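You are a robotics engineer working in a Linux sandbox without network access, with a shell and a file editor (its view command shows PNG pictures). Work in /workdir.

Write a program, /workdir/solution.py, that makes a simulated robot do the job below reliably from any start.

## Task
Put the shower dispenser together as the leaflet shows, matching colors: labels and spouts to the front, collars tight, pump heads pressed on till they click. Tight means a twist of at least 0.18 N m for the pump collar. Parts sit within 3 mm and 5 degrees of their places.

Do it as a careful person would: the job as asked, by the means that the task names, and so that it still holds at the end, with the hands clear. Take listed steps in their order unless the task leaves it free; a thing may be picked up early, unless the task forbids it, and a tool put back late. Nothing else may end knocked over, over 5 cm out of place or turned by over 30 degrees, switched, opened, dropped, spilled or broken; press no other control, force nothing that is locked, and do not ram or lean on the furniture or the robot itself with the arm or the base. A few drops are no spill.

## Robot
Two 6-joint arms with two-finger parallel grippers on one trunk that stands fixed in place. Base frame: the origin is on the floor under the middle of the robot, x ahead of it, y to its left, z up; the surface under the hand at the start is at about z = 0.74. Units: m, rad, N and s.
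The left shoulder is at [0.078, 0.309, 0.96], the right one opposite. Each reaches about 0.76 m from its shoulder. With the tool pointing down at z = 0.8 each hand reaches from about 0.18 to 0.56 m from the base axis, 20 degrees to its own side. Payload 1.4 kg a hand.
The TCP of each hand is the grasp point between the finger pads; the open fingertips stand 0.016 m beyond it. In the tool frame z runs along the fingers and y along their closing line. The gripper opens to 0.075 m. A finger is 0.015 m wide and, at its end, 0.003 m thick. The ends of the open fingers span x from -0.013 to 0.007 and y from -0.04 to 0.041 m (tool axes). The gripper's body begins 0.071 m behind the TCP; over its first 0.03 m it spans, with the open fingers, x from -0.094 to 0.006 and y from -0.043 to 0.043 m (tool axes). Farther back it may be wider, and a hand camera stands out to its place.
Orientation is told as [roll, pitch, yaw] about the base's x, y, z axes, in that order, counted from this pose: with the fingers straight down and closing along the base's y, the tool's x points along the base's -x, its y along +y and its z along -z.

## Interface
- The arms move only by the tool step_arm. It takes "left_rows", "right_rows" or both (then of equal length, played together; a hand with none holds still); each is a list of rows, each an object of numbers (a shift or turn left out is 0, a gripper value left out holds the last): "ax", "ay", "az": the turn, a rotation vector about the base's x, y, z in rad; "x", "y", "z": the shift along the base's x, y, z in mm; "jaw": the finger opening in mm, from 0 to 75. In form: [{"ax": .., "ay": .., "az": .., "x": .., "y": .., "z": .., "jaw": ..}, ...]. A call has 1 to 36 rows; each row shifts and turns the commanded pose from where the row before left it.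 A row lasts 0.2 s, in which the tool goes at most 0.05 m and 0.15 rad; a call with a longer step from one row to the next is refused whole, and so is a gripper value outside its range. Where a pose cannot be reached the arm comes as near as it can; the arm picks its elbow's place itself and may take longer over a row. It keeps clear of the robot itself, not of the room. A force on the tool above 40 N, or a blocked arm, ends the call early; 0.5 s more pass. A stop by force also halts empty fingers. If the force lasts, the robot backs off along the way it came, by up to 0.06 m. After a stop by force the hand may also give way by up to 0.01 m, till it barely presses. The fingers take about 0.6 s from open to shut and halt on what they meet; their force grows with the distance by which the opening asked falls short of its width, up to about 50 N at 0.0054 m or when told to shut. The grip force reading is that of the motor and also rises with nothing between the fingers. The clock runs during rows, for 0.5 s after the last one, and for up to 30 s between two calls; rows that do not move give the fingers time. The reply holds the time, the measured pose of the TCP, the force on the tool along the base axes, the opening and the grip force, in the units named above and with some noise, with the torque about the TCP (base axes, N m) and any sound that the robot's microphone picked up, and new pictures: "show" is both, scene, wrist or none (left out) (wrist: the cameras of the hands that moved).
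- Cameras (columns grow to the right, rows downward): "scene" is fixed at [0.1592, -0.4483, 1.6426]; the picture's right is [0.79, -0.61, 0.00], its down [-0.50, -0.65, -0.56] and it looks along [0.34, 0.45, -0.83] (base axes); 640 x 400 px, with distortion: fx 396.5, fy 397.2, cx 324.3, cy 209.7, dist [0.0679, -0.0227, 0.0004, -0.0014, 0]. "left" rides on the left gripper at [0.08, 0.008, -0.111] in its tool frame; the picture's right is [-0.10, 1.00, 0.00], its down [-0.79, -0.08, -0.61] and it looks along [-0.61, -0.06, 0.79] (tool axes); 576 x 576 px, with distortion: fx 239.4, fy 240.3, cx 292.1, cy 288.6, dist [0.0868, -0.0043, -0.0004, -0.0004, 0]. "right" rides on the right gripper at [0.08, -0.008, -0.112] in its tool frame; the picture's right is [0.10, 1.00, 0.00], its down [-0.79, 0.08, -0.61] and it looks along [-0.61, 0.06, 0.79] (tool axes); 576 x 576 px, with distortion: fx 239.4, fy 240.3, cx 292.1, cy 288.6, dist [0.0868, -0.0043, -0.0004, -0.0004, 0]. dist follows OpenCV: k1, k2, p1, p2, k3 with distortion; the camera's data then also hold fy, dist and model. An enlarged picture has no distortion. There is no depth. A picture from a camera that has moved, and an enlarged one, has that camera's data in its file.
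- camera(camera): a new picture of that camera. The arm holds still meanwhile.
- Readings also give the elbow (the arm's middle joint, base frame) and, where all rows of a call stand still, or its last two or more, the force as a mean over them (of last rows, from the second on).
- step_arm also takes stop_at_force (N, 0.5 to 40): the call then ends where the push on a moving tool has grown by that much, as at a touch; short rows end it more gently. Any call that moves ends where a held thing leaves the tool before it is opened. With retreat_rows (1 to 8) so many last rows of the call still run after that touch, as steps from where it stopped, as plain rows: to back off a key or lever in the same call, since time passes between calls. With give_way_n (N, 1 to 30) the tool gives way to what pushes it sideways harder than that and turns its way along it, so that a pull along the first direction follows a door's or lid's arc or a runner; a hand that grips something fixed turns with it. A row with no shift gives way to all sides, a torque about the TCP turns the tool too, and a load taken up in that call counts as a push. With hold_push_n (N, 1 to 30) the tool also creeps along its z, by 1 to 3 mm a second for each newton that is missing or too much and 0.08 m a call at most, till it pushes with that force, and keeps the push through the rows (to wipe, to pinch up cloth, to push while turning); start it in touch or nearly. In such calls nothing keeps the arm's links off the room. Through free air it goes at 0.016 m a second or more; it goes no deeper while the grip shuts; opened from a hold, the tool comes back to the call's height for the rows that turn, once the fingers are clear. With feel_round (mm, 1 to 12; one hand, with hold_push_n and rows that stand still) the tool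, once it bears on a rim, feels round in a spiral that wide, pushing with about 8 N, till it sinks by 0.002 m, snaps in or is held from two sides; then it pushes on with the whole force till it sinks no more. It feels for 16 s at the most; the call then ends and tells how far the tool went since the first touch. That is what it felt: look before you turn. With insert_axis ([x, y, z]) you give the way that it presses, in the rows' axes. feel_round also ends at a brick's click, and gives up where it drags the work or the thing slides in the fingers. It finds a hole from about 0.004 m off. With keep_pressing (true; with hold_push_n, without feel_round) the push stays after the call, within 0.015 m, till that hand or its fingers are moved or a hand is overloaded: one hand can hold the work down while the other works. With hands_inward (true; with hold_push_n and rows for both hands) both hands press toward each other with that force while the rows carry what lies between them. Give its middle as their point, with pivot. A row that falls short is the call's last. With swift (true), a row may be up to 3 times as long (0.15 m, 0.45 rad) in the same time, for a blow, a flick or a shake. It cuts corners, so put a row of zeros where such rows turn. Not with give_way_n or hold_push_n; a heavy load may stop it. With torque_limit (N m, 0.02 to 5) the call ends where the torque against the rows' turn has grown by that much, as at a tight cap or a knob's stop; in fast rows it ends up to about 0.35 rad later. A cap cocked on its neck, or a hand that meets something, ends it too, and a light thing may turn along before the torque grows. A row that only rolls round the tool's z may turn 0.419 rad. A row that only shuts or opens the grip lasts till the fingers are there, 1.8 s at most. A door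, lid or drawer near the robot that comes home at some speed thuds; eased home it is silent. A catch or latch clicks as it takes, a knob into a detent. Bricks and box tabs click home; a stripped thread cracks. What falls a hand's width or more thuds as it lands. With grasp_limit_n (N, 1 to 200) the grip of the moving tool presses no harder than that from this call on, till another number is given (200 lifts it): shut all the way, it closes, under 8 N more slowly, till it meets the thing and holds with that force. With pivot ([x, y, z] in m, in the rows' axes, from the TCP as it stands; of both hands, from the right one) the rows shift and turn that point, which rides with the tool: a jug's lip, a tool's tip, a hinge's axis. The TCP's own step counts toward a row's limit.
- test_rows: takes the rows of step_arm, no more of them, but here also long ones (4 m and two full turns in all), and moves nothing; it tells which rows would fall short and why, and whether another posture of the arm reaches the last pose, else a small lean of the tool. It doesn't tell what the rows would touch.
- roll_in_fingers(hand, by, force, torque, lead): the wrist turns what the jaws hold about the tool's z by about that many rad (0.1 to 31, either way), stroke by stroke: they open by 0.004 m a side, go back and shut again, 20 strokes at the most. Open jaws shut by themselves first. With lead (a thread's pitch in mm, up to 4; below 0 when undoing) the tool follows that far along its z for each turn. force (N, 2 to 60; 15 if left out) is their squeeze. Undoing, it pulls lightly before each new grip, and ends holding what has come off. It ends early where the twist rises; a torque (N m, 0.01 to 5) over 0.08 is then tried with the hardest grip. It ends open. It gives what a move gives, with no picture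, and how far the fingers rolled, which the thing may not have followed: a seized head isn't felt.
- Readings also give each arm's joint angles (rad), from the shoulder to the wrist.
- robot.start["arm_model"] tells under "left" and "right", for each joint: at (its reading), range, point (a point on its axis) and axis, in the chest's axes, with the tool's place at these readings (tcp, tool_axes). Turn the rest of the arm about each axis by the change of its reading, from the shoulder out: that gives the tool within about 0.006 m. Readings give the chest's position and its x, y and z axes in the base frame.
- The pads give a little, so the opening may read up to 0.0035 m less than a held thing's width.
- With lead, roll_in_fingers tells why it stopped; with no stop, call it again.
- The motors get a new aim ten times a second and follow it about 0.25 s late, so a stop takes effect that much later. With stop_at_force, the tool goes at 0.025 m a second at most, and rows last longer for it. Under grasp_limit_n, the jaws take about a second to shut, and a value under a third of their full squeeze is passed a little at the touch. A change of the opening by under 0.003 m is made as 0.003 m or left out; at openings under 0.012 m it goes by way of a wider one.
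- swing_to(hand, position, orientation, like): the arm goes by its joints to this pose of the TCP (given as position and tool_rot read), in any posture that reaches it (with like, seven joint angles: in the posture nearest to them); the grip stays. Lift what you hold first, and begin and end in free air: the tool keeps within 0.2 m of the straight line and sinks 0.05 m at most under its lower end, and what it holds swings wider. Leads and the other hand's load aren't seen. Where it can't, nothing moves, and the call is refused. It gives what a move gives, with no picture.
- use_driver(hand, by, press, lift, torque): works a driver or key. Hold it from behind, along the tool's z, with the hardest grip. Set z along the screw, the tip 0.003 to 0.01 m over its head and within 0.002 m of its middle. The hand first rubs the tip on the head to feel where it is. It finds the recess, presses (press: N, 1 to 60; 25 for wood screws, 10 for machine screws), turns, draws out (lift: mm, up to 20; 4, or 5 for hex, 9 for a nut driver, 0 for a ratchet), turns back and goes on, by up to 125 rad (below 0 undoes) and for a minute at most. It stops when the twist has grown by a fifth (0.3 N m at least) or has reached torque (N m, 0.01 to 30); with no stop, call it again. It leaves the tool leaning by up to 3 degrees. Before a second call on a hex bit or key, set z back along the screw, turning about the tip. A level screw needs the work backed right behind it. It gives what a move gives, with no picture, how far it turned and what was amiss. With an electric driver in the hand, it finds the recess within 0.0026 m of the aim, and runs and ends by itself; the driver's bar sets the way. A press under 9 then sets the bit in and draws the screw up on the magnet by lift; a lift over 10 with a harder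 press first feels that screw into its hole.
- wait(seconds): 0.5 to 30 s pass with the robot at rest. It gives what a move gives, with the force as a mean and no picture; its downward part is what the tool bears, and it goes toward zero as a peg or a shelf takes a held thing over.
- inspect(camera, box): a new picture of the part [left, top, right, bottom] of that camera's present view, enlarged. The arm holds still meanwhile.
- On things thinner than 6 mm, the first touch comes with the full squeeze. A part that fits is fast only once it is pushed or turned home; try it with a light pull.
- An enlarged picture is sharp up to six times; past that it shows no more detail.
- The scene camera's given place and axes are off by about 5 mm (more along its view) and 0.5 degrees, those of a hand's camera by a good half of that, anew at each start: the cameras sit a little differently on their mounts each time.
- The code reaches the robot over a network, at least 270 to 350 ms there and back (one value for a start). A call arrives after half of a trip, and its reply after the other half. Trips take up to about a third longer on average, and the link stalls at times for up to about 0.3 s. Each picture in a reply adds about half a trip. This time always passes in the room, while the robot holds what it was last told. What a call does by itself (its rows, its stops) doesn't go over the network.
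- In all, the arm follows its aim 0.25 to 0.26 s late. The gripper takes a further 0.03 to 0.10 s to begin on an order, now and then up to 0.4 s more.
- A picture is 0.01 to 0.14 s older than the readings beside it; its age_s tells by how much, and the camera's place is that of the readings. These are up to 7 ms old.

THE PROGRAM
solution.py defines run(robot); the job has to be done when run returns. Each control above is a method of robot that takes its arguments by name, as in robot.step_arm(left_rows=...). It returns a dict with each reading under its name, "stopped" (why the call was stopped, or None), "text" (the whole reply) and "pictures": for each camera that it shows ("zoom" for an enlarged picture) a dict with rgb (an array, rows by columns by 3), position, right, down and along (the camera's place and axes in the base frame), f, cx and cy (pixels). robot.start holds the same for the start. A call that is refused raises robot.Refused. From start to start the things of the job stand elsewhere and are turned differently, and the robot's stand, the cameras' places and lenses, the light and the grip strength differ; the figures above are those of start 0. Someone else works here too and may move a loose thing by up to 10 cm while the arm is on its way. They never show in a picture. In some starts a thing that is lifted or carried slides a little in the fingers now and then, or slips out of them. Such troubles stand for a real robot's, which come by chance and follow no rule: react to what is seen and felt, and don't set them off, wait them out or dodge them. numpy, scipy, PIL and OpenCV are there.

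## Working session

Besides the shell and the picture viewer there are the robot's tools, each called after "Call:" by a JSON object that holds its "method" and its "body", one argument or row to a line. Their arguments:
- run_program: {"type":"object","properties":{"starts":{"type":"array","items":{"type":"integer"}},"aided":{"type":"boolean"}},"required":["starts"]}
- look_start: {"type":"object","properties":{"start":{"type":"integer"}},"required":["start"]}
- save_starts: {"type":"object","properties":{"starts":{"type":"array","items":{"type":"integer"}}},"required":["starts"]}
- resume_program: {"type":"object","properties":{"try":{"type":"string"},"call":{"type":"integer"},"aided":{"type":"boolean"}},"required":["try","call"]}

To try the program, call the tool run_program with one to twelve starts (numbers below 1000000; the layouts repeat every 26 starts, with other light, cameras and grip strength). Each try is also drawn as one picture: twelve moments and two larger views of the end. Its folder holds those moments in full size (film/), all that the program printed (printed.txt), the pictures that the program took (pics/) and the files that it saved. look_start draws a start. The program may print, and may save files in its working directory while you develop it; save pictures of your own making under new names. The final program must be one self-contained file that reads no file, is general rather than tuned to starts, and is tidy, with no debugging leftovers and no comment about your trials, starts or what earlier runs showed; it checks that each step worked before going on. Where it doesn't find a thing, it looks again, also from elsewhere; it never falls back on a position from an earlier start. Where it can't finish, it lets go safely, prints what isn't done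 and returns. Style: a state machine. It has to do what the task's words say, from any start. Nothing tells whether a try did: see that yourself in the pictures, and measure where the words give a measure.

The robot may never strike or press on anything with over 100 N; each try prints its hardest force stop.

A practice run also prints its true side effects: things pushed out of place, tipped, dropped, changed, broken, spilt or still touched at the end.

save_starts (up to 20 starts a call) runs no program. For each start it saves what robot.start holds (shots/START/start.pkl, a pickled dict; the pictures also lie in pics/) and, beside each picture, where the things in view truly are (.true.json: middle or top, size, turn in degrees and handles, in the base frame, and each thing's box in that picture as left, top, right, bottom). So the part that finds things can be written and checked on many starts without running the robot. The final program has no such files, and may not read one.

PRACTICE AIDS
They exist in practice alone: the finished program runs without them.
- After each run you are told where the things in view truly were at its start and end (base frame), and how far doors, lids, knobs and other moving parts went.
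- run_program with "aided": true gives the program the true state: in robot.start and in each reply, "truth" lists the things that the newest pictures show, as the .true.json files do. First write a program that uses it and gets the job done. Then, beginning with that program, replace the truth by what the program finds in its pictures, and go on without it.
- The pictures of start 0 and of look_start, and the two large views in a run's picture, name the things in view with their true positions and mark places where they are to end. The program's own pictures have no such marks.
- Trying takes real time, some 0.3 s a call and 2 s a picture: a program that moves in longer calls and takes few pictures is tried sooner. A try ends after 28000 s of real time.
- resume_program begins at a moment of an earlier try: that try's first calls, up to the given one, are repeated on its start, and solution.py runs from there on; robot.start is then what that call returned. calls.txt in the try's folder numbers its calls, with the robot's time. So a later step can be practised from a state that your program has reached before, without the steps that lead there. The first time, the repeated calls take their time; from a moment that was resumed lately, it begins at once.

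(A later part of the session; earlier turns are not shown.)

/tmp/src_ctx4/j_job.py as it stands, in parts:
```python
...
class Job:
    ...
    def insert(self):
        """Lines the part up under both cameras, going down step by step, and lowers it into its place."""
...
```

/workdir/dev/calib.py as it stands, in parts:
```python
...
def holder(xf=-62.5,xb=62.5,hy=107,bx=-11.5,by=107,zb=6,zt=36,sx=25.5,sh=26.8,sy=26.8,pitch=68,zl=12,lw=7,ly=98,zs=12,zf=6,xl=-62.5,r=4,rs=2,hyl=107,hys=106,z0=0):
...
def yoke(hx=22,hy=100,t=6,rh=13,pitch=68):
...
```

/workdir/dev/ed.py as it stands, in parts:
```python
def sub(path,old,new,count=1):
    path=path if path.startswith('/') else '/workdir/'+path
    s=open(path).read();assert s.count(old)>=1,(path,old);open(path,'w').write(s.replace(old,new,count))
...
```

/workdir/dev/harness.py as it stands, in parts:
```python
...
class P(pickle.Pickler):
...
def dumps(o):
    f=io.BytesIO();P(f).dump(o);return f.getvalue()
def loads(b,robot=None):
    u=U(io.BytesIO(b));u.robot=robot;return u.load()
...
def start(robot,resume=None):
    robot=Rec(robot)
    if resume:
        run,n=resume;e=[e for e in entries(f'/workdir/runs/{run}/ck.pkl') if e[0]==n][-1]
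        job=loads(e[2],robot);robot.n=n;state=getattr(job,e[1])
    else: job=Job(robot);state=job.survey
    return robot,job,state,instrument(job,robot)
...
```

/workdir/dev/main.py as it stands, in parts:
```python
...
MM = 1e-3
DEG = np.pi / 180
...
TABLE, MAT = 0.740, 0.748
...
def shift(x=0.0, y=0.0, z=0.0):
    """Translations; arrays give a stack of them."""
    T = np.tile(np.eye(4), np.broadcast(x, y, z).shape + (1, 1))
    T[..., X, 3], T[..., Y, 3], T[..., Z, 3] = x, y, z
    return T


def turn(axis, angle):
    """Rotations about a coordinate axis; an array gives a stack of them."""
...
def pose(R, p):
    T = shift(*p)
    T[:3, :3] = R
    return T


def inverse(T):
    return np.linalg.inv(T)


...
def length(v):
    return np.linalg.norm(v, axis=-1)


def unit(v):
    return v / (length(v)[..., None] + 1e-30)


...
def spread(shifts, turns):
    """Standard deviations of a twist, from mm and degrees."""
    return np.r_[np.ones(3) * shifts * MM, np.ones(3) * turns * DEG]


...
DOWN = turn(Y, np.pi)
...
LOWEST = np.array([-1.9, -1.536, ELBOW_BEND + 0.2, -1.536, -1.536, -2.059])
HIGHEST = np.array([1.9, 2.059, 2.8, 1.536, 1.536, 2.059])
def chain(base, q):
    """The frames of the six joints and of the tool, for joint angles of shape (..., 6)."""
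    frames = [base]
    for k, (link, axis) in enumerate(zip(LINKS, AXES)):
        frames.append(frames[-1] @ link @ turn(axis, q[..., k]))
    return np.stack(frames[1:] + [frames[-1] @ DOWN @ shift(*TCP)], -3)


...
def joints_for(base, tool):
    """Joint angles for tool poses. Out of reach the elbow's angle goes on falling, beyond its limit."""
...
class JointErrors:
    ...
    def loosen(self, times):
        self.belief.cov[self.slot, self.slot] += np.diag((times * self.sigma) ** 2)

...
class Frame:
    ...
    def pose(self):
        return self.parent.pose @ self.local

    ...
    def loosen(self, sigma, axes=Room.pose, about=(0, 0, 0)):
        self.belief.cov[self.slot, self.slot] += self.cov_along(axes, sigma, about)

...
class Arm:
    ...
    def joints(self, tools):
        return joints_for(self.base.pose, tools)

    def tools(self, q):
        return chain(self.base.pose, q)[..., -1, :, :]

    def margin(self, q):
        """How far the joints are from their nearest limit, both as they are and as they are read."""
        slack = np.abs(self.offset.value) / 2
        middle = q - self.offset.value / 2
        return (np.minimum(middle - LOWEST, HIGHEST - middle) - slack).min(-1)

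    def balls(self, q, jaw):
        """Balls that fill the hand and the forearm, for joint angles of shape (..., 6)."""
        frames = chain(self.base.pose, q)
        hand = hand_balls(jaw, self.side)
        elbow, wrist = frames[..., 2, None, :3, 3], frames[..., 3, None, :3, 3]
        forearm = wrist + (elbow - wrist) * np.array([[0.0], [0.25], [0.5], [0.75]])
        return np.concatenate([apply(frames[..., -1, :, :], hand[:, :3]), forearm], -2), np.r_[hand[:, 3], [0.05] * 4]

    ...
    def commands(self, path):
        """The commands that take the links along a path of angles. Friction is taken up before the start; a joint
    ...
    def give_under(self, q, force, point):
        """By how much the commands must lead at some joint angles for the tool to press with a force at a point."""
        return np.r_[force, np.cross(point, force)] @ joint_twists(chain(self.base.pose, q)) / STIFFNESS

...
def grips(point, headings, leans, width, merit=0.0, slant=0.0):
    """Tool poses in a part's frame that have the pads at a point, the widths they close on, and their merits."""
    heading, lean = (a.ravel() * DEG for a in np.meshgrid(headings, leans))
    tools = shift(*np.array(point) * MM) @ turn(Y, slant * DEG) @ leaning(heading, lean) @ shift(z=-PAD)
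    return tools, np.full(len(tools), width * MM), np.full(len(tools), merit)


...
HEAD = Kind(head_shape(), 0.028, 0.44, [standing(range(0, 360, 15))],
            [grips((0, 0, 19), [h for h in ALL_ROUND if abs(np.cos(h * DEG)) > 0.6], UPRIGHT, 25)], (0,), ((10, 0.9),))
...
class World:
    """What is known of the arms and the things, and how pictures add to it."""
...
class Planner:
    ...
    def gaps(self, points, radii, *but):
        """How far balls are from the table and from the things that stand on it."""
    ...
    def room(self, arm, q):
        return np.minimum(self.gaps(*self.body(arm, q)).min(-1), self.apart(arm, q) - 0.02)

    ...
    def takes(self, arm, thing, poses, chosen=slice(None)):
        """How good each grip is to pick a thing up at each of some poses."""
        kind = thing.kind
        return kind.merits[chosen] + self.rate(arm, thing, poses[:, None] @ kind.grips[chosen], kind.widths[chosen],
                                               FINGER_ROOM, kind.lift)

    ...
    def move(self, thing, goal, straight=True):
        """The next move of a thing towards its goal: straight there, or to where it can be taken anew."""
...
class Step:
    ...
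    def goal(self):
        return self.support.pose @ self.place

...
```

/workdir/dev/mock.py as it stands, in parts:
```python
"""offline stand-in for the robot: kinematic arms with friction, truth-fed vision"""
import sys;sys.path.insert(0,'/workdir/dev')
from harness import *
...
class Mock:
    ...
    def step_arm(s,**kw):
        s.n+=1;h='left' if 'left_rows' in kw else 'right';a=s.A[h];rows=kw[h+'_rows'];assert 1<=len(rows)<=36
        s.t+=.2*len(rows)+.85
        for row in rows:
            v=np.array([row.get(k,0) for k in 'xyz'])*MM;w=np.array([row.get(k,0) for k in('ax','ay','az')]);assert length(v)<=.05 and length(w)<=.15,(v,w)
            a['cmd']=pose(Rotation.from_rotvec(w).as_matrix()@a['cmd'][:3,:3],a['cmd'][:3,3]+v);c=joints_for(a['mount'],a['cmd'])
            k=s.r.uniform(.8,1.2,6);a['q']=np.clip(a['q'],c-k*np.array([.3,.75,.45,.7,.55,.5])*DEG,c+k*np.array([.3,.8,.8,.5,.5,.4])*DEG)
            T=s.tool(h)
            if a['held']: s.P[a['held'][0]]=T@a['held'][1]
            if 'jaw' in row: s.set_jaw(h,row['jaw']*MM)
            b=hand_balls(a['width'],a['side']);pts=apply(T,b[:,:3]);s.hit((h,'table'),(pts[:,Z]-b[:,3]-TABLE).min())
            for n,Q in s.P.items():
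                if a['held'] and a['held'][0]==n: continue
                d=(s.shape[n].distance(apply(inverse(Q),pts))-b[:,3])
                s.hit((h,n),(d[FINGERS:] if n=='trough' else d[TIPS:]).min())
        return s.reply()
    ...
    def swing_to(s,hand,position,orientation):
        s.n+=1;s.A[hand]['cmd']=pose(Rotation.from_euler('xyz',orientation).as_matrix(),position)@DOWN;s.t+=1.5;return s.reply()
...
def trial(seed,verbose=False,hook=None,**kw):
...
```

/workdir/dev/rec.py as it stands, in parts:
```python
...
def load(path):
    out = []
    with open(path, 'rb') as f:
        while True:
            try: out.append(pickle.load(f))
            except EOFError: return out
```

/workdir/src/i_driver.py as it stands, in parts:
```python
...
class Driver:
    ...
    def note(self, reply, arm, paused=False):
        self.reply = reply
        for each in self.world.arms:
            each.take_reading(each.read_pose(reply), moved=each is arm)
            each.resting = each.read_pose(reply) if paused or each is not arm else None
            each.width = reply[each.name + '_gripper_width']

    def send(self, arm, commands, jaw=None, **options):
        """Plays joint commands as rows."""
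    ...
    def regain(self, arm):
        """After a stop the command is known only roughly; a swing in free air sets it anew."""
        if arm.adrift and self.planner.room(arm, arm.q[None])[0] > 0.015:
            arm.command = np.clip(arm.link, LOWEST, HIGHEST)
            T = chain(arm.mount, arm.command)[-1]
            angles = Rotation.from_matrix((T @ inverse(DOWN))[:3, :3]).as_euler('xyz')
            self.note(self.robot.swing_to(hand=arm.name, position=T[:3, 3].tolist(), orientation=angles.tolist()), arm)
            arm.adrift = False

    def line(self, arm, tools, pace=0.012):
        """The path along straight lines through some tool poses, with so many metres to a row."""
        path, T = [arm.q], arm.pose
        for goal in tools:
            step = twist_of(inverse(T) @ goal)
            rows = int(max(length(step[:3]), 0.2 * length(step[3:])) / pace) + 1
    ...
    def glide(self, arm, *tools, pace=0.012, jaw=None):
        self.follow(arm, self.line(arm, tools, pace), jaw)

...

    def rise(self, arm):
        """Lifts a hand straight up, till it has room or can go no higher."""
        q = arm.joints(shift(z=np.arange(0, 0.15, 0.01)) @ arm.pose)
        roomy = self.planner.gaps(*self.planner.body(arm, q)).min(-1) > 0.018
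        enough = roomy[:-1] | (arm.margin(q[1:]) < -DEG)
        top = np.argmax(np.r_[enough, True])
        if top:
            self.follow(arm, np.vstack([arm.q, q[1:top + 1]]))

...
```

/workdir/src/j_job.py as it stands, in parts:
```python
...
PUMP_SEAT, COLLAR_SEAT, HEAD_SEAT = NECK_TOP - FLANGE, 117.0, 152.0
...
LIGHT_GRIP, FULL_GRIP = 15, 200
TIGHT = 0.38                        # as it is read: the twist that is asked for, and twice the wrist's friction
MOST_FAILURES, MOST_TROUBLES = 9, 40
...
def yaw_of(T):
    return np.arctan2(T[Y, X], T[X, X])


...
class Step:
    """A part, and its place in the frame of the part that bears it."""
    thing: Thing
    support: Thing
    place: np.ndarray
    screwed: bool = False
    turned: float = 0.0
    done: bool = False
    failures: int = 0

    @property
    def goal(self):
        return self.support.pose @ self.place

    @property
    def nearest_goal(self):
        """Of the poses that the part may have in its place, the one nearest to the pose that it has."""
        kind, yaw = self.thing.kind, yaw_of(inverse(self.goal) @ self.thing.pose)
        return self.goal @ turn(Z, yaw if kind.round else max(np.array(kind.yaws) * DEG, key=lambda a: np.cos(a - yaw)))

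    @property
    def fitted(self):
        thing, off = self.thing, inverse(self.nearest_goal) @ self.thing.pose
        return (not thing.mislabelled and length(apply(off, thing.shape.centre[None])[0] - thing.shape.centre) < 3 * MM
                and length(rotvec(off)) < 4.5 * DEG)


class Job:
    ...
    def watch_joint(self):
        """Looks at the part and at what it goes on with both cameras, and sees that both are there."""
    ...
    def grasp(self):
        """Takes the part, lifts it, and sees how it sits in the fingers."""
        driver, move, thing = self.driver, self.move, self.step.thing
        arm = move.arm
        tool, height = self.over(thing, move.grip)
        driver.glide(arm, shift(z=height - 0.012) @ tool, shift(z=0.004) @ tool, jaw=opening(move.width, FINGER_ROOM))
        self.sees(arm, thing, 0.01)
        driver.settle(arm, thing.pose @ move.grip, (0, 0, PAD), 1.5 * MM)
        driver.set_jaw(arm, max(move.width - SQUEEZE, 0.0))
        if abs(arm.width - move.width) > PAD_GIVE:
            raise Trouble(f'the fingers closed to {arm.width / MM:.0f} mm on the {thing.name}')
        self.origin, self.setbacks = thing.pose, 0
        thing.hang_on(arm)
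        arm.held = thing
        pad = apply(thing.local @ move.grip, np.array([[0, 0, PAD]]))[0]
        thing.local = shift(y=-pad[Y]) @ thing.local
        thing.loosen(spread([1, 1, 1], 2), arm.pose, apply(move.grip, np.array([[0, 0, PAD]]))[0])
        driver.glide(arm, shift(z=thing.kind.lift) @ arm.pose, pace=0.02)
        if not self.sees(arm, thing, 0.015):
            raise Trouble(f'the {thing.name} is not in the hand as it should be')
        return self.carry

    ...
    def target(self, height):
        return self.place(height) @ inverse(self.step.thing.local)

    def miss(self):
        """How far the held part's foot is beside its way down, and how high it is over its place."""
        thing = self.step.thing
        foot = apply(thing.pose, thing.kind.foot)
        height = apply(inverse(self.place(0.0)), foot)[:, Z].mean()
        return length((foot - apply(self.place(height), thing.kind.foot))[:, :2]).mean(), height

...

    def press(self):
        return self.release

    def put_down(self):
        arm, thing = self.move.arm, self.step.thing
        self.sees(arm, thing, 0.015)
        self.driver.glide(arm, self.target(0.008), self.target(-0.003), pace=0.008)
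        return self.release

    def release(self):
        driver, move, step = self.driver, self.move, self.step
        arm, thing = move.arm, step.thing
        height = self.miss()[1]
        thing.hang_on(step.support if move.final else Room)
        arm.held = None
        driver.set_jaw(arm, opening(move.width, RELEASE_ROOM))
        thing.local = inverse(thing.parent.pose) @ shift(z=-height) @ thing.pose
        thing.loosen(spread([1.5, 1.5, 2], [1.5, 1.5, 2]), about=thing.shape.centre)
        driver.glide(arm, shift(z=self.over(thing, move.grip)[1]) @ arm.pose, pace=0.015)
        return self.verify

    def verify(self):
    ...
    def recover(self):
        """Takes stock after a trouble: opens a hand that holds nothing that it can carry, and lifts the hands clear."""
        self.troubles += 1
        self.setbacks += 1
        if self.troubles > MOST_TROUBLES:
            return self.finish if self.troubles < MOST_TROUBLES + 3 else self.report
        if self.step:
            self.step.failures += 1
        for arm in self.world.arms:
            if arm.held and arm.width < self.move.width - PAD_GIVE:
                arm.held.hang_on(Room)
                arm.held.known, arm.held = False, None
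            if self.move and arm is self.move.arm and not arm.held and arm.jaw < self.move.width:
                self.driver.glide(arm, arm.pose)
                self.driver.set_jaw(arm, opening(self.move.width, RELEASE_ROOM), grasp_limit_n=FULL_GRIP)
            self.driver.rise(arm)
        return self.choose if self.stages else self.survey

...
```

```bash
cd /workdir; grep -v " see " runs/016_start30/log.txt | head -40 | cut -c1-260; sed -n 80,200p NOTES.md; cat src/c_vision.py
```

```text
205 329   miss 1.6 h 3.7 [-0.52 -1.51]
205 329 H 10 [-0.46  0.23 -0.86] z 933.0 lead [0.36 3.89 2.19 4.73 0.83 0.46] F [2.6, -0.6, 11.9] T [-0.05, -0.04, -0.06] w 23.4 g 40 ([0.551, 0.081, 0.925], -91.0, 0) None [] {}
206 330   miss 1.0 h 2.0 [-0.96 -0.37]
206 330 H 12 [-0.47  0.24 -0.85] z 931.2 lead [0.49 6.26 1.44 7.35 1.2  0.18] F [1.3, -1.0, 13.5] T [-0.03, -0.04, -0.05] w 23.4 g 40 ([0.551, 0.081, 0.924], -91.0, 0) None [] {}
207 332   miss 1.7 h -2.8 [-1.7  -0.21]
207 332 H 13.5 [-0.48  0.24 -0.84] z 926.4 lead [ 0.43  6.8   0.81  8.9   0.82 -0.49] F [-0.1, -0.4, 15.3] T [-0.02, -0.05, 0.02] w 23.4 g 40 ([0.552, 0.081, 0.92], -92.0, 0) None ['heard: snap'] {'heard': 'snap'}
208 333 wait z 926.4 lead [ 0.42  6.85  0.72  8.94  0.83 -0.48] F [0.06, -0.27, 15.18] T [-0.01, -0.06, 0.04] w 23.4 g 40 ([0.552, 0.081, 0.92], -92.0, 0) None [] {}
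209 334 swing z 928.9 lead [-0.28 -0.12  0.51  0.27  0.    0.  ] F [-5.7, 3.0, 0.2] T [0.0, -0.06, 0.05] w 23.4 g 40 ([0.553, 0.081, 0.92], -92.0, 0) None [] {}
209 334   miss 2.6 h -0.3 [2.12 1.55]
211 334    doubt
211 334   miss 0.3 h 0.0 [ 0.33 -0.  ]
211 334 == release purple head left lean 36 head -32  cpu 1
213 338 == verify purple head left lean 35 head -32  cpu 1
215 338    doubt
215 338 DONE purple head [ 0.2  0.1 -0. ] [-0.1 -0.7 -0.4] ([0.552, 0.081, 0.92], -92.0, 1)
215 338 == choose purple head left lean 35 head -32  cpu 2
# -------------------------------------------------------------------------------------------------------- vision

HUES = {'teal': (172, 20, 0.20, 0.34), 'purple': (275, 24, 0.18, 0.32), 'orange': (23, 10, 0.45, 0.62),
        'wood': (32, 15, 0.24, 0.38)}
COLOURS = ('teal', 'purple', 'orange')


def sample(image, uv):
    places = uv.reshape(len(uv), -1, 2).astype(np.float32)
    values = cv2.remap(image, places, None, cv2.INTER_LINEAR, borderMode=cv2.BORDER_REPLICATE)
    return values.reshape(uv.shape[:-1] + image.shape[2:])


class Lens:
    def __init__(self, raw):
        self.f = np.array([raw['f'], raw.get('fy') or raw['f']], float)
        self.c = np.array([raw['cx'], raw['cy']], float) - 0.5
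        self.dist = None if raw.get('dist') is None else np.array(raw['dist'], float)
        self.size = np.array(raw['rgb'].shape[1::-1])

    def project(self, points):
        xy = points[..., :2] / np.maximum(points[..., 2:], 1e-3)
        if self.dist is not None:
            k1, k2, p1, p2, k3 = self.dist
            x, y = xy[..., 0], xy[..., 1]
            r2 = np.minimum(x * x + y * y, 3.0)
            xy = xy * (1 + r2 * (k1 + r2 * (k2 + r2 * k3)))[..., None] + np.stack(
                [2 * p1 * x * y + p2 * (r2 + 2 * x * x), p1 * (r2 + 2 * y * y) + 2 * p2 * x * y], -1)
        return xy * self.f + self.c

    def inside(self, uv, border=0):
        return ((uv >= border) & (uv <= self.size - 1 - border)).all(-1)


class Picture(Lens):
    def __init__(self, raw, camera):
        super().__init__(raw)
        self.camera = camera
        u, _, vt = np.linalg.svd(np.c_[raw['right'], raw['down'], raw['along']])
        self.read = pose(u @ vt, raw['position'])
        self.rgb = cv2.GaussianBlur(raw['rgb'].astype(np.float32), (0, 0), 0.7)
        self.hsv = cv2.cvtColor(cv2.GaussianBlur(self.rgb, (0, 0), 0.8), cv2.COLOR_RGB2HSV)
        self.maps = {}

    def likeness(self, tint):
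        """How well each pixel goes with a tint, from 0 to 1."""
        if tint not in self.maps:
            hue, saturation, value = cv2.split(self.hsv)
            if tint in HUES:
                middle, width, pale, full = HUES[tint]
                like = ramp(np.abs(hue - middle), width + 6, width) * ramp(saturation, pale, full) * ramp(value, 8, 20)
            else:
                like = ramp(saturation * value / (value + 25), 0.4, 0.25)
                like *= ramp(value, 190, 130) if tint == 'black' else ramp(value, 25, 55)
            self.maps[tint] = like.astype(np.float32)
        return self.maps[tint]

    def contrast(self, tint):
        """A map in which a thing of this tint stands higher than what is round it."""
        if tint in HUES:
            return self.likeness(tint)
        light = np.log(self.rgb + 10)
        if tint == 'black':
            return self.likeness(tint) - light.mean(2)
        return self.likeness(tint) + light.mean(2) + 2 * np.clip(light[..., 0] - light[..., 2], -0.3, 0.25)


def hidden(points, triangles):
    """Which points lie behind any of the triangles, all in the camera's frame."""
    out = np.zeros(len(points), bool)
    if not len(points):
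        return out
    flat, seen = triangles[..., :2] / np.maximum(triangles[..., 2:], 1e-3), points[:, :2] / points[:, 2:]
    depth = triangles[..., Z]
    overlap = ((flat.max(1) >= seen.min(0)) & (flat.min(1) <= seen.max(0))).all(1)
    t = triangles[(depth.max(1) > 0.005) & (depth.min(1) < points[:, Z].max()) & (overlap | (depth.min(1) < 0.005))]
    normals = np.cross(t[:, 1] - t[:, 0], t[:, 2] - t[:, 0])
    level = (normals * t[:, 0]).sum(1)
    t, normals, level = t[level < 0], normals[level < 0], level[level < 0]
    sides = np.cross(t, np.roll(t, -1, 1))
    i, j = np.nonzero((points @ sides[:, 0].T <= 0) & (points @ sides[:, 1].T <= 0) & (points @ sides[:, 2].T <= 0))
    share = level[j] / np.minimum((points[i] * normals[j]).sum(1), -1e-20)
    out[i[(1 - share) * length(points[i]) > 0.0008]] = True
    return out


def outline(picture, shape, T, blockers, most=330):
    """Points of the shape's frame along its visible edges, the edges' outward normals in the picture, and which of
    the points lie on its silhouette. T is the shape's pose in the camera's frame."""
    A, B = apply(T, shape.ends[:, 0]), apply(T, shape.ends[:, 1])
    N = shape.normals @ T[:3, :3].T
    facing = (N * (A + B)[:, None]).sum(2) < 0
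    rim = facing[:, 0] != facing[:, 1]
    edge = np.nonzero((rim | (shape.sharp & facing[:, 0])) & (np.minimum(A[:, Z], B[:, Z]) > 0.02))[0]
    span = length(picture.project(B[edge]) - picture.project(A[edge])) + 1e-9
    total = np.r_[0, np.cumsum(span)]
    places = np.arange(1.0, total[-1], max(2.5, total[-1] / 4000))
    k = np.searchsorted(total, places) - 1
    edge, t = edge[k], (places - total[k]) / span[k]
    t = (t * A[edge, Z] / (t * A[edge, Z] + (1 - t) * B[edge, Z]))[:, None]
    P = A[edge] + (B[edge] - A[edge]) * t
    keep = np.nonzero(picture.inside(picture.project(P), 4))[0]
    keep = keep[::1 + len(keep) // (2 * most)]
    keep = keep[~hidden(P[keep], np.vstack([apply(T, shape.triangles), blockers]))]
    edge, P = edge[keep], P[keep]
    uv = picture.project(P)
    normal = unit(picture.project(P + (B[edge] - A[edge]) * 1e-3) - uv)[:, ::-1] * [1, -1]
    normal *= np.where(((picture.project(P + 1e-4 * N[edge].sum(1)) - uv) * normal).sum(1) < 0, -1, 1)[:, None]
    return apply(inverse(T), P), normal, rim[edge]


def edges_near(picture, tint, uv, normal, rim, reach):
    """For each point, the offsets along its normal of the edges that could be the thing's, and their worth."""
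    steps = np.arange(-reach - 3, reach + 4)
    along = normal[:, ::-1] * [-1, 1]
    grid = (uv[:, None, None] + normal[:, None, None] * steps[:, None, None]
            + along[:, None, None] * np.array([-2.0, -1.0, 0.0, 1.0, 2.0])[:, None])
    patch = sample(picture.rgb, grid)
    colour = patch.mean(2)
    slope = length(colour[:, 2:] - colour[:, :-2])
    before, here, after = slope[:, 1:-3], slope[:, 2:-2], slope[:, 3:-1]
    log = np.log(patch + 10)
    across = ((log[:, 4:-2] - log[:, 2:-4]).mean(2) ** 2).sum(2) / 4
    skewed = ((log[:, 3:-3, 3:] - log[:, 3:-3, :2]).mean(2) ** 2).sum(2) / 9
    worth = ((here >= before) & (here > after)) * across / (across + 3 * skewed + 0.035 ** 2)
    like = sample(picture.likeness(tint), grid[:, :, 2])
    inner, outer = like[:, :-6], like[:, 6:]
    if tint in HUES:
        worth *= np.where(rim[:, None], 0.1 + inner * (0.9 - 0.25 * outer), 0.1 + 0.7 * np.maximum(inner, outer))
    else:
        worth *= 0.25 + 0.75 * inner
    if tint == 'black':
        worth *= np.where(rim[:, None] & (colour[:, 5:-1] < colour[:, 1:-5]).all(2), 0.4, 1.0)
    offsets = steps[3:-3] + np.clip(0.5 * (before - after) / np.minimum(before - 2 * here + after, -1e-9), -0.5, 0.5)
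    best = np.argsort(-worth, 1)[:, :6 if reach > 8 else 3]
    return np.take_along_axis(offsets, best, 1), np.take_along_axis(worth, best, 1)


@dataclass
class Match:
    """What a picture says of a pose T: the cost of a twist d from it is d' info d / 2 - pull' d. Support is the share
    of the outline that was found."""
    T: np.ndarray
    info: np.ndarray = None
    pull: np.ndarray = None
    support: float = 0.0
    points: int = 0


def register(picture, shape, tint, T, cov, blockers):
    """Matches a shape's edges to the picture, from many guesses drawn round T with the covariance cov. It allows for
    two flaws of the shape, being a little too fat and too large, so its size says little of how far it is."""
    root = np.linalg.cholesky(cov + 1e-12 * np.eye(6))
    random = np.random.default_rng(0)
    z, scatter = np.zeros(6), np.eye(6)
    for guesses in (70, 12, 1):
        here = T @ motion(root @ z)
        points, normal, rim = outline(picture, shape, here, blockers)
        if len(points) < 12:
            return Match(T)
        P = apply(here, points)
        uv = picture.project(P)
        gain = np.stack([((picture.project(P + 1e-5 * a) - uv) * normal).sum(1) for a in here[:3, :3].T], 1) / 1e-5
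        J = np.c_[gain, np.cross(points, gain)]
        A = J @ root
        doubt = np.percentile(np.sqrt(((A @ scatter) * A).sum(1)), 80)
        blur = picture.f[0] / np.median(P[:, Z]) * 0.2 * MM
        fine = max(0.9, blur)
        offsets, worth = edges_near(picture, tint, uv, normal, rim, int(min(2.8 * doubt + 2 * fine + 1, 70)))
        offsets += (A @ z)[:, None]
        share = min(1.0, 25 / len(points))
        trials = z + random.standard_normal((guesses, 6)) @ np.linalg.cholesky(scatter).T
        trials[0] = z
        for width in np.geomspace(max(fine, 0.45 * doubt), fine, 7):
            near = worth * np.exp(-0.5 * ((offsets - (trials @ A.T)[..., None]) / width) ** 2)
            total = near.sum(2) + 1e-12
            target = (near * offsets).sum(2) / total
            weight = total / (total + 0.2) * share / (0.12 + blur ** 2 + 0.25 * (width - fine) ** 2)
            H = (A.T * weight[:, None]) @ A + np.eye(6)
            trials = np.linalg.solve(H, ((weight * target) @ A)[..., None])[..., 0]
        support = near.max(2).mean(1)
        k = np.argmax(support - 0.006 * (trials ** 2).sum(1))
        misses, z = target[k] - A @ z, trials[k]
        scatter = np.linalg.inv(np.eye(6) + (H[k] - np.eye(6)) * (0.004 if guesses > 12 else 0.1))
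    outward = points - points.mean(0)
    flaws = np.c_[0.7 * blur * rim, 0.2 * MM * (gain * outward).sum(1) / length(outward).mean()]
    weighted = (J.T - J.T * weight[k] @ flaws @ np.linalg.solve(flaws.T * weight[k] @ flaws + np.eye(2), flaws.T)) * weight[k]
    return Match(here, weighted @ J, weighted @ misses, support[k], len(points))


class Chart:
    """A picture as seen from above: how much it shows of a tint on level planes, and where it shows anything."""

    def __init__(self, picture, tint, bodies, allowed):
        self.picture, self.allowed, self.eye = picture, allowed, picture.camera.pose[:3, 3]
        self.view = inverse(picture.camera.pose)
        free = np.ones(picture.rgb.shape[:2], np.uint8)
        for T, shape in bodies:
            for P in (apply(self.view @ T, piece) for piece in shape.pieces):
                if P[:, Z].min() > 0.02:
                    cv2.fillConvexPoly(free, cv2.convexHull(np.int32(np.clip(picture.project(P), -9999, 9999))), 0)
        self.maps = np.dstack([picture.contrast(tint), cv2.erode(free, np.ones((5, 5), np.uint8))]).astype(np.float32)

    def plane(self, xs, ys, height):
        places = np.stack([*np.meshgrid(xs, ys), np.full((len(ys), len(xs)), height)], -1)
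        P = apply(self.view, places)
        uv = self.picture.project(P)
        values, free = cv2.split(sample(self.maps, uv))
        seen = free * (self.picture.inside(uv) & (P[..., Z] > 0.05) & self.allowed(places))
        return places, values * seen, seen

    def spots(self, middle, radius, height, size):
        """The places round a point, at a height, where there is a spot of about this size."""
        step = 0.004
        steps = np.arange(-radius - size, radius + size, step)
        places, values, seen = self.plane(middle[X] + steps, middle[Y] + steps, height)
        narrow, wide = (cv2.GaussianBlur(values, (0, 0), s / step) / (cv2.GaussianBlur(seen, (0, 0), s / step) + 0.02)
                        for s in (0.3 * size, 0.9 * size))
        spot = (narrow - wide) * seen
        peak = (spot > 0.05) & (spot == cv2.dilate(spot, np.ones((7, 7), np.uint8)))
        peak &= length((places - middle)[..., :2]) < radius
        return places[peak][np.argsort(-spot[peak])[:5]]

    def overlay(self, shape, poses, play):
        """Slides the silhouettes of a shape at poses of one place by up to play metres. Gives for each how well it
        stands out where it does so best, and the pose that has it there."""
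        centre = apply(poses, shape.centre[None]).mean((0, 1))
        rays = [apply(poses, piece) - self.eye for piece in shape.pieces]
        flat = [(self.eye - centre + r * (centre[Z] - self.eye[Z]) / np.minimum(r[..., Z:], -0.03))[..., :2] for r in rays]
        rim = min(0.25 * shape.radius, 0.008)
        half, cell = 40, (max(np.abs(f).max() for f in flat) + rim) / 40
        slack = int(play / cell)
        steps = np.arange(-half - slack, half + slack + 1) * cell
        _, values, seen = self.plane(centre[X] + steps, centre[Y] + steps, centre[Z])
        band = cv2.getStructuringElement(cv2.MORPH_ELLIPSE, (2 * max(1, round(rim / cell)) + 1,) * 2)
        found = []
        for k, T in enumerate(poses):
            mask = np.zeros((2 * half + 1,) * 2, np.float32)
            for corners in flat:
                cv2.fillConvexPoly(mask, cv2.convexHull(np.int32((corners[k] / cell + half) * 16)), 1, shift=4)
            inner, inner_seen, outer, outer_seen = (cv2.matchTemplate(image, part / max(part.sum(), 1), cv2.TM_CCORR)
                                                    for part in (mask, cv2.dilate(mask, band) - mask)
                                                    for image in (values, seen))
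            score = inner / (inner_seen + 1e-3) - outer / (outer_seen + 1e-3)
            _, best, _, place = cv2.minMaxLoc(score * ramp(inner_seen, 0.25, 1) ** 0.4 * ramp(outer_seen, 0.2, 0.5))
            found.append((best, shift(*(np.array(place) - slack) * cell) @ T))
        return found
```

```bash
cd /workdir; cat dev/ed.py; cat > /tmp/e1.py <<'EOF'
import sys;sys.path.insert(0,'/workdir/dev')
from ed import *
sub('src/i_driver.py','''        if arm.adrift and self.planner.room(arm, arm.q[None])[0] > 0.015:
            arm.command = np.clip(arm.link, LOWEST, HIGHEST)
            T = chain(arm.mount, arm.command)[-1]
            angles = Rotation.from_matrix((T @ inverse(DOWN))[:3, :3]).as_euler('xyz')
            self.note(self.robot.swing_to(hand=arm.name, position=T[:3, 3].tolist(), orientation=angles.tolist()), arm)
            arm.adrift = False
''','''        if arm.adrift and self.planner.room(arm, arm.q[None])[0] > 0.015:
            self.ease(arm)

    def ease(self, arm):
        """Sets the command to where the arm is, so that it presses no more."""
        command = np.clip(arm.link, LOWEST, HIGHEST)
        T = chain(arm.mount, command)[-1]
        angles = Rotation.from_matrix((T @ inverse(DOWN))[:3, :3]).as_euler('xyz')
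        reply = self.robot.swing_to(hand=arm.name, position=T[:3, 3].tolist(), orientation=angles.tolist())
        arm.command, arm.adrift = command, False
        self.note(reply, arm)
''')
sub('src/i_driver.py','''    def rise(self, arm):''','''    def push(self, arm, q, force, point):
        """Presses straight down at a point, with the links near some joint angles. Tells whether a click was heard."""
        give = arm.give_under(q, np.array([0.0, 0.0, -force]), point)
        way = unit((arm.tools(q + give) - arm.tools(q))[:3, 3])
        arm.adrift = True
        self.send(arm, arm.commands(np.array([arm.q, q]))[-1:] + give, hold_push_n=force, insert_axis=way.tolist())
        return any(sound in str(self.reply.get('heard')) for sound in ('snap', 'click'))

    def rise(self, arm):''')
sub('src/j_job.py','''    def press(self):
        return self.release
''','''    def press(self):
        """Presses a head onto its stem, harder and harder, till it clicks, and turns its spout to the front."""
        arm, head = self.move.arm, self.step.thing
        for _ in range(3):
            q, clicked = arm.joints(self.target(0.0)), False
            for force in PRESSES:
                clicked = self.driver.push(arm, q, force, head.centre)
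                if clicked or self.miss()[1] < -2 * MM or length((head.pose - self.step.goal)[:2, 3]) > 6 * MM:
                    break
            self.driver.ease(arm)
            head.loosen(spread(0.7, 1), arm.pose, inverse(head.local)[:3, 3])
            self.world.holder.loosen(spread([1.5, 1.5, 0], [0, 0, 0.7]))
            self.watch_joint()
            if clicked or self.miss()[1] < 2 * MM:
                break
        for _ in range(3):
            if abs(yaw_of(inverse(self.step.goal) @ head.pose)) > 2 * DEG:
                self.driver.glide(arm, self.target(self.miss()[1]))
                self.watch_joint()
        return self.release
''')
sub('src/j_job.py','''TIGHT = 0.38 ''','''PRESSES = (5, 9, 12, 14.5, 17, 19.5, 22, 24)
TIGHT = 0.38 ''')
sub('src/j_job.py','''    @property
    def fitted(self):''','''    @property
    def stuck(self):
        """Whether the part is a head that sits on its stem, and would take the bottle along if it were lifted."""
        off = (self.thing.pose - self.goal)[:3, 3]
        return self.thing.kind is HEAD and length(off[:2]) < 7 * MM and off[Z] < 7.5 * MM

    @property
    def fitted(self):''')
sub('src/j_job.py','''        driver.glide(arm, shift(z=thing.kind.lift) @ arm.pose, pace=0.02)
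''','''        if stuck:
            return self.press
        driver.glide(arm, shift(z=thing.kind.lift) @ arm.pose, pace=0.02)
''')
sub('src/j_job.py','''        self.origin, self.setbacks = thing.pose, 0
''','''        self.origin, self.setbacks, stuck = thing.pose, 0, self.step.stuck
''')
sub('src/j_job.py','''                arm.held.known, arm.held = False, None
''','''                arm.held.known, arm.held = False, None
            if arm.held and self.step.stuck:
                self.driver.ease(arm)
                return self.release
''')
sub('dev/mock.py',"s.t+=.2*len(rows)+.85\n","s.t+=.2*len(rows)+.85\n        if kw.get('hold_push_n'):\n            if kw['hold_push_n']<14: return s.reply()\n            n=a['held'][0];b=[c for c in s.on if 'bottle' in c];b=min(b,key=lambda b:length((s.P[b]-s.P[n])[:2,3]));T=s.P[b]@shift(z=HEAD_SEAT*MM)@inverse(a['held'][1]);a['q']=joints_for(a['base'],T)-a['off'];s.P[n]=T@a['held'][1];return dict(s.reply(),heard='snap')\n")
EOF
python3 /tmp/e1.py && ./build.sh && (timeout 550 python3 dev/mock.py 0 2 & timeout 550 python3 dev/mock.py 2 4; wait)
```

```text
def sub(path,old,new,count=1):
    path=path if path.startswith('/') else '/workdir/'+path
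    s=open(path).read();assert s.count(old)>=1,(path,old);open(path,'w').write(s.replace(old,new,count))
def between(path,a,b,new):
    path=path if path.startswith('/') else '/workdir/'+path
    s=open(path).read();i=s.index(a);j=s.index(b,i+1) if b else len(s);open(path,'w').write(s[:i]+new+s[j:])
The dispenser is together.
2 [0.45 0.13] placed 14  t=957 cpu=17 pics=207 trL1 boL22 boL15 boL14 yoL30 puL55 puR53 puR48 coL17 coL34 coL35 heL24 heL12 heL18 {('left', 'collar 1'): (-1, 323), ('left', 'collar 2'): (-1, 368), ('left', 'collar 3'): (-7, 450), ('left', 'pump 3'): (-2, 450)}  [6, 6, 7]
The dispenser is together.
3 [0.5  0.03] placed 14  t=1034 cpu=32 pics=222 trL11 boL37 boL37 boL30* boL30 yoL36 puR60 puR54 puR42 coL41 coR41 coR34 heL0* heL36 heL0* heR36 heL30 {('left', 'collar 1'): (-5, 415), ('left', 'collar 2'): (-7, 427), ('left', 'pump 1'): (-10, 415), ('left', 'pump 2'): (-2, 427), ('left', 'purple bottle'): (-2, 428), ('right', 'collar 3'): (-5, 485), ('right', 'yoke'): (-2, 484)}  [8, 9, 8]
Not done: yoke, pump 1, pump 2, pump 3, collar 1, collar 2, collar 3, orange head, purple head, teal head.
0 [ 0.55 -0.02] placed 4  t=527 cpu=32 pics=132 trR30 boL15* boL30* boL52* boR37 boR14* boL90* boR45 boL53* boL45 yoL55* yoR0* yoR1* yoR0* yoR1* yoR0* yoR1* yoR1* yoR1*   []
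The dispenser is together.
1 [ 0.5  -0.02] placed 14  t=1034 cpu=35 pics=217 trR12 boL37* boL43 boL52* boR29 boL67 yoL48 puR53 puR48 puR42 coL47 coR34 coR29 heL53 heR47 heL1* heL36 {('left', 'yoke'): (-3, 360), ('left', 'collar 1'): (-3, 361), ('left', 'teal bottle'): (-3, 360), ('right', 'collar 2'): (-5, 430), ('right', 'pump 3'): (-15, 433), ('right', 'collar 3'): (-12, 431), ('right', 'yoke'): (-7, 433), ('right', 'orange bottle'): (-5, 433)}  [8, 10, 8]
```

```bash
cd /workdir; cat > /tmp/t1.py <<'EOF'
import sys;sys.path.insert(0,'/workdir/dev')
from harness import *
ST=pickle.load(open('/workdir/shots/0/start.pkl','rb'))
w=World(ST)
for bx,by in ((.548,-.02),(.548,.03),(.548,.08),(.548,.13),(.498,-.02),(.498,.03)):
    G=shift(bx+.045+.0255,by,MAT+.1143+.008)
    P=shift(bx-.095,by-.255,MAT+.012)
    for arm in w.arms:
        out=[]
        for slant in (0,7,14,17,22,28):
            best=(-99,);bp=(-99,)
            for y in (0,-34,34,-68,68):
                for s in (slant,-slant):
                    T,_,_=grips((0,y,8-abs(s)/4),(90,270),np.arange(-48,60,6),44,0,s)
                    m=np.min([arm.margin(arm.joints(shift(z=h)@G@T)) for h in (0,.037)],0)
                    mp=np.max([np.min([arm.margin(arm.joints(shift(z=h)@P@turn(Z,a)@T)) for h in (0,.05)],0) for a in (0,np.pi)],0)
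                    k=np.argmax(m);best=max(best,(round(np.degrees(m[k])),y,k))
                    k=np.argmax(np.minimum(m,mp));bp=max(bp,(round(np.degrees(np.minimum(m,mp)[k])),y,k))
            out.append('%d:%d/%d(y%d,l%d)'%(slant,best[0],bp[0],best[1],np.arange(-48,60,6)[best[2]//2]))
        print(bx,by,arm.name,' '.join(out))
EOF
python3 /tmp/t1.py
```

```text
0.548 -0.02 left 0:-24/-25(y68,l-48) 7:-16/-18(y68,l-48) 14:11/10(y68,l-48) 17:20/20(y68,l54) 22:32/32(y68,l54) 28:43/43(y68,l54)
0.548 -0.02 right 0:-24/-24(y-34,l-48) 7:-15/-15(y-34,l-48) 14:13/11(y-68,l54) 17:23/19(y-68,l54) 22:34/20(y-68,l54) 28:43/23(y-34,l54)
0.548 0.03 left 0:-24/-24(y34,l-48) 7:-15/-17(y34,l-48) 14:14/14(y68,l54) 17:23/23(y68,l54) 22:35/35(y68,l54) 28:43/43(y68,l42)
0.548 0.03 right 0:-24/-24(y-68,l-48) 7:-16/-16(y-68,l-48) 14:10/10(y-68,l-48) 17:19/13(y-68,l54) 22:31/17(y-68,l54) 28:42/24(y-68,l54)
0.548 0.08 left 0:-24/-24(y0,l-48) 7:-15/-17(y0,l-48) 14:13/13(y34,l54) 17:23/23(y34,l54) 22:35/35(y34,l54) 28:44/44(y0,l48)
0.548 0.08 right 0:-27/-27(y-68,l-48) 7:-18/-18(y-68,l-48) 14:0/0(y-68,l-48) 17:8/8(y-68,l54) 22:23/17(y-68,l54) 28:35/24(y-68,l54)
0.548 0.13 left 0:-24/-24(y-68,l-48) 7:-15/-17(y-68,l-48) 14:14/14(y-34,l54) 17:23/23(y0,l54) 22:35/35(y-34,l54) 28:43/43(y-34,l42)
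0.548 0.13 right 0:-31/-31(y-68,l-48) 7:-23/-23(y-68,l-48) 14:-15/-15(y-68,l-48) 17:-12/-12(y-68,l-48) 22:8/8(y-68,l54) 28:25/25(y-68,l54)
0.498 -0.02 left 0:13/9(y68,l-42) 7:29/29(y68,l54) 14:41/41(y68,l54) 17:44/44(y68,l48) 22:49/49(y68,l48) 28:53/51(y34,l42)
0.498 -0.02 right 0:19/19(y-68,l-48) 7:31/19(y-68,l54) 14:42/22(y-68,l48) 17:45/26(y-34,l48) 22:50/22(y-34,l42) 28:53/20(y34,l48)
0.498 0.03 left 0:21/11(y68,l-48) 7:31/31(y68,l54) 14:42/42(y68,l48) 17:46/46(y34,l48) 22:51/51(y0,l48) 28:54/51(y-34,l48)
0.498 0.03 right 0:11/11(y-68,l-42) 7:29/16(y-68,l54) 14:41/26(y-68,l54) 17:43/27(y-34,l54) 22:50/23(y-68,l48) 28:54/18(y-34,l48)
```

```bash
cd /workdir; cat > /tmp/t2.py <<'EOF'
import sys;sys.path.insert(0,'/workdir/dev')
from mock import *
class Stop(Exception): pass
def hook(m,job,state):
    if state.__name__=='choose' and job.stages and all(s.done for st in job.stages[:2] for s in st):
        open('/tmp/yoke0.pkl','wb').write(dumps(job));raise Stop
try: trial(0,hook=hook)
except Stop: pass
job=loads(open('/tmp/yoke0.pkl','rb').read());w=job.world;s=job.stages[2][0];k=YOKE
print(s.goal[:3,3]*1e3)
for arm in w.arms:
    print(arm.name,np.degrees(arm.offset.value),arm.base.pose[:3,3]*1e3)
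    G=s.goal@shift(z=k.drop);T=G@k.grips;q=arm.joints(T);m=np.degrees(np.minimum(arm.margin(q),arm.margin(arm.joints(shift(z=k.entry)@T))))
    g=job.planner.gaps(*arm.balls(q,.054),w.yoke);tk=np.maximum(*job.planner.takes(arm,w.yoke,np.array([w.yoke.pose,w.yoke.pose@turn(Z,np.pi)])))
    for i in np.argsort(-m)[:12]: print(i,m[i].round(),np.degrees(q[i]).round(),'tips %.1f rest %.1f'%(g[i,:TIPS].min()*1e3,g[i,TIPS:].min()*1e3),k.merits[i].round(2),tk[i].round(2),T[i,2,:3])
EOF
python3 /tmp/t2.py
```

```text
[619.76 -15.86 862.31]
left [ 0.2   0.59  0.33  0.66 -0.65  3.17] [ 62.59 301.07 959.5 ]
719 17.0 [-18.  60.  50.  33. -46. -64.] tips 0.3 rest 14.5 -2.12 -0.42 [-0.77  0.29 -0.56]
686 11.0 [-15.  65.  46.  40. -36. 107.] tips -2.5 rest 0.1 -2.12 -inf [ 0.64 -0.29 -0.71]
688 10.0 [-16.  64.  44.  44. -30. 108.] tips -2.5 rest 3.1 -2.12 -inf [ 0.56 -0.29 -0.77]
684 10.0 [-14.  66.  48.  36. -43. 108.] tips -2.4 rest -1.3 -2.12 -inf [ 0.71 -0.29 -0.64]
612 10.0 [-13.  69.  41.  42. -43. 108.] tips -1.7 rest -0.6 -1.47 -inf [ 0.72 -0.24 -0.65]
717 9.0 [-20.  61.  45.  40. -39. -65.] tips 0.3 rest 16.7 -2.12 0.05 [-0.71  0.29 -0.64]
215 9.0 [-22.  63.  43.  34. -43. -61.] tips -3.8 rest 14.5 -2.01 -0.28 [-0.77  0.29 -0.56]
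182 7.0 [-18.  68.  40.  41. -35. 111.] tips -3.7 rest 0.7 -2.01 -inf [ 0.64 -0.29 -0.71]
180 6.0 [-17.  69.  43.  36. -41. 112.] tips -3.6 rest -1.4 -2.01 -inf [ 0.71 -0.29 -0.64]
647 6.0 [-18.  63.  42.  40. -46. -64.] tips 1.8 rest 16.6 -1.47 0.44 [-0.79  0.24 -0.57]
614 5.0 [-15.  68.  39.  47. -37. 108.] tips -1.8 rest 1.4 -1.47 -inf [ 0.65 -0.24 -0.72]
690 4.0 [-17.  65.  40.  49. -24. 108.] tips -2.3 rest 6.8 -2.12 -inf [ 0.48 -0.29 -0.83]
right [-0.2  -0.3  -0.41  3.59 -1.13  0.53] [  65.94 -302.48  961.62]
466 23.0 [15. 58. 55. 34. 47. 69.] tips 0.1 rest 1.7 -2.12 -inf [-0.77 -0.29 -0.56]
214 19.0 [19. 60. 51. 33. 45. 65.] tips -3.8 rest 6.3 -2.01 -0.44 [-0.77 -0.29 -0.56]
464 18.0 [17. 58. 51. 39. 41. 69.] tips -0.0 rest 16.9 -2.12 -0.58 [-0.71 -0.29 -0.64]
433 14.0 [  10.   65.   51.   38.   44. -103.] tips -2.3 rest -1.3 -2.12 -inf [ 0.71  0.29 -0.64]
394 14.0 [15. 61. 48. 41. 48. 69.] tips 1.6 rest 1.8 -1.47 -inf [-0.78 -0.24 -0.57]
435 14.0 [  12.   63.   51.   40.   38. -103.] tips -2.4 rest 0.1 -2.12 -inf [ 0.64  0.29 -0.71]
361 14.0 [  10.   68.   45.   44.   44. -103.] tips -1.6 rest -0.6 -1.47 -inf [ 0.72  0.24 -0.65]
437 14.0 [  13.   62.   50.   44.   31. -104.] tips -2.3 rest 3.1 -2.12 -inf [ 0.56  0.29 -0.77]
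439 13.0 [  14.   62.   48.   47.   25. -104.] tips -2.1 rest 6.9 -2.12 -inf [ 0.48  0.29 -0.83]
363 12.0 [  11.   66.   44.   47.   38. -103.] tips -1.7 rest 1.5 -1.47 -inf [ 0.65  0.24 -0.72]
462 12.0 [19. 59. 47. 44. 34. 69.] tips 0.2 rest 18.9 -2.12 -0.21 [-0.64 -0.29 -0.71]
212 11.0 [21. 61. 46. 39. 39. 65.] tips -3.9 rest 16.7 -2.01 -0.07 [-0.71 -0.29 -0.64]
```

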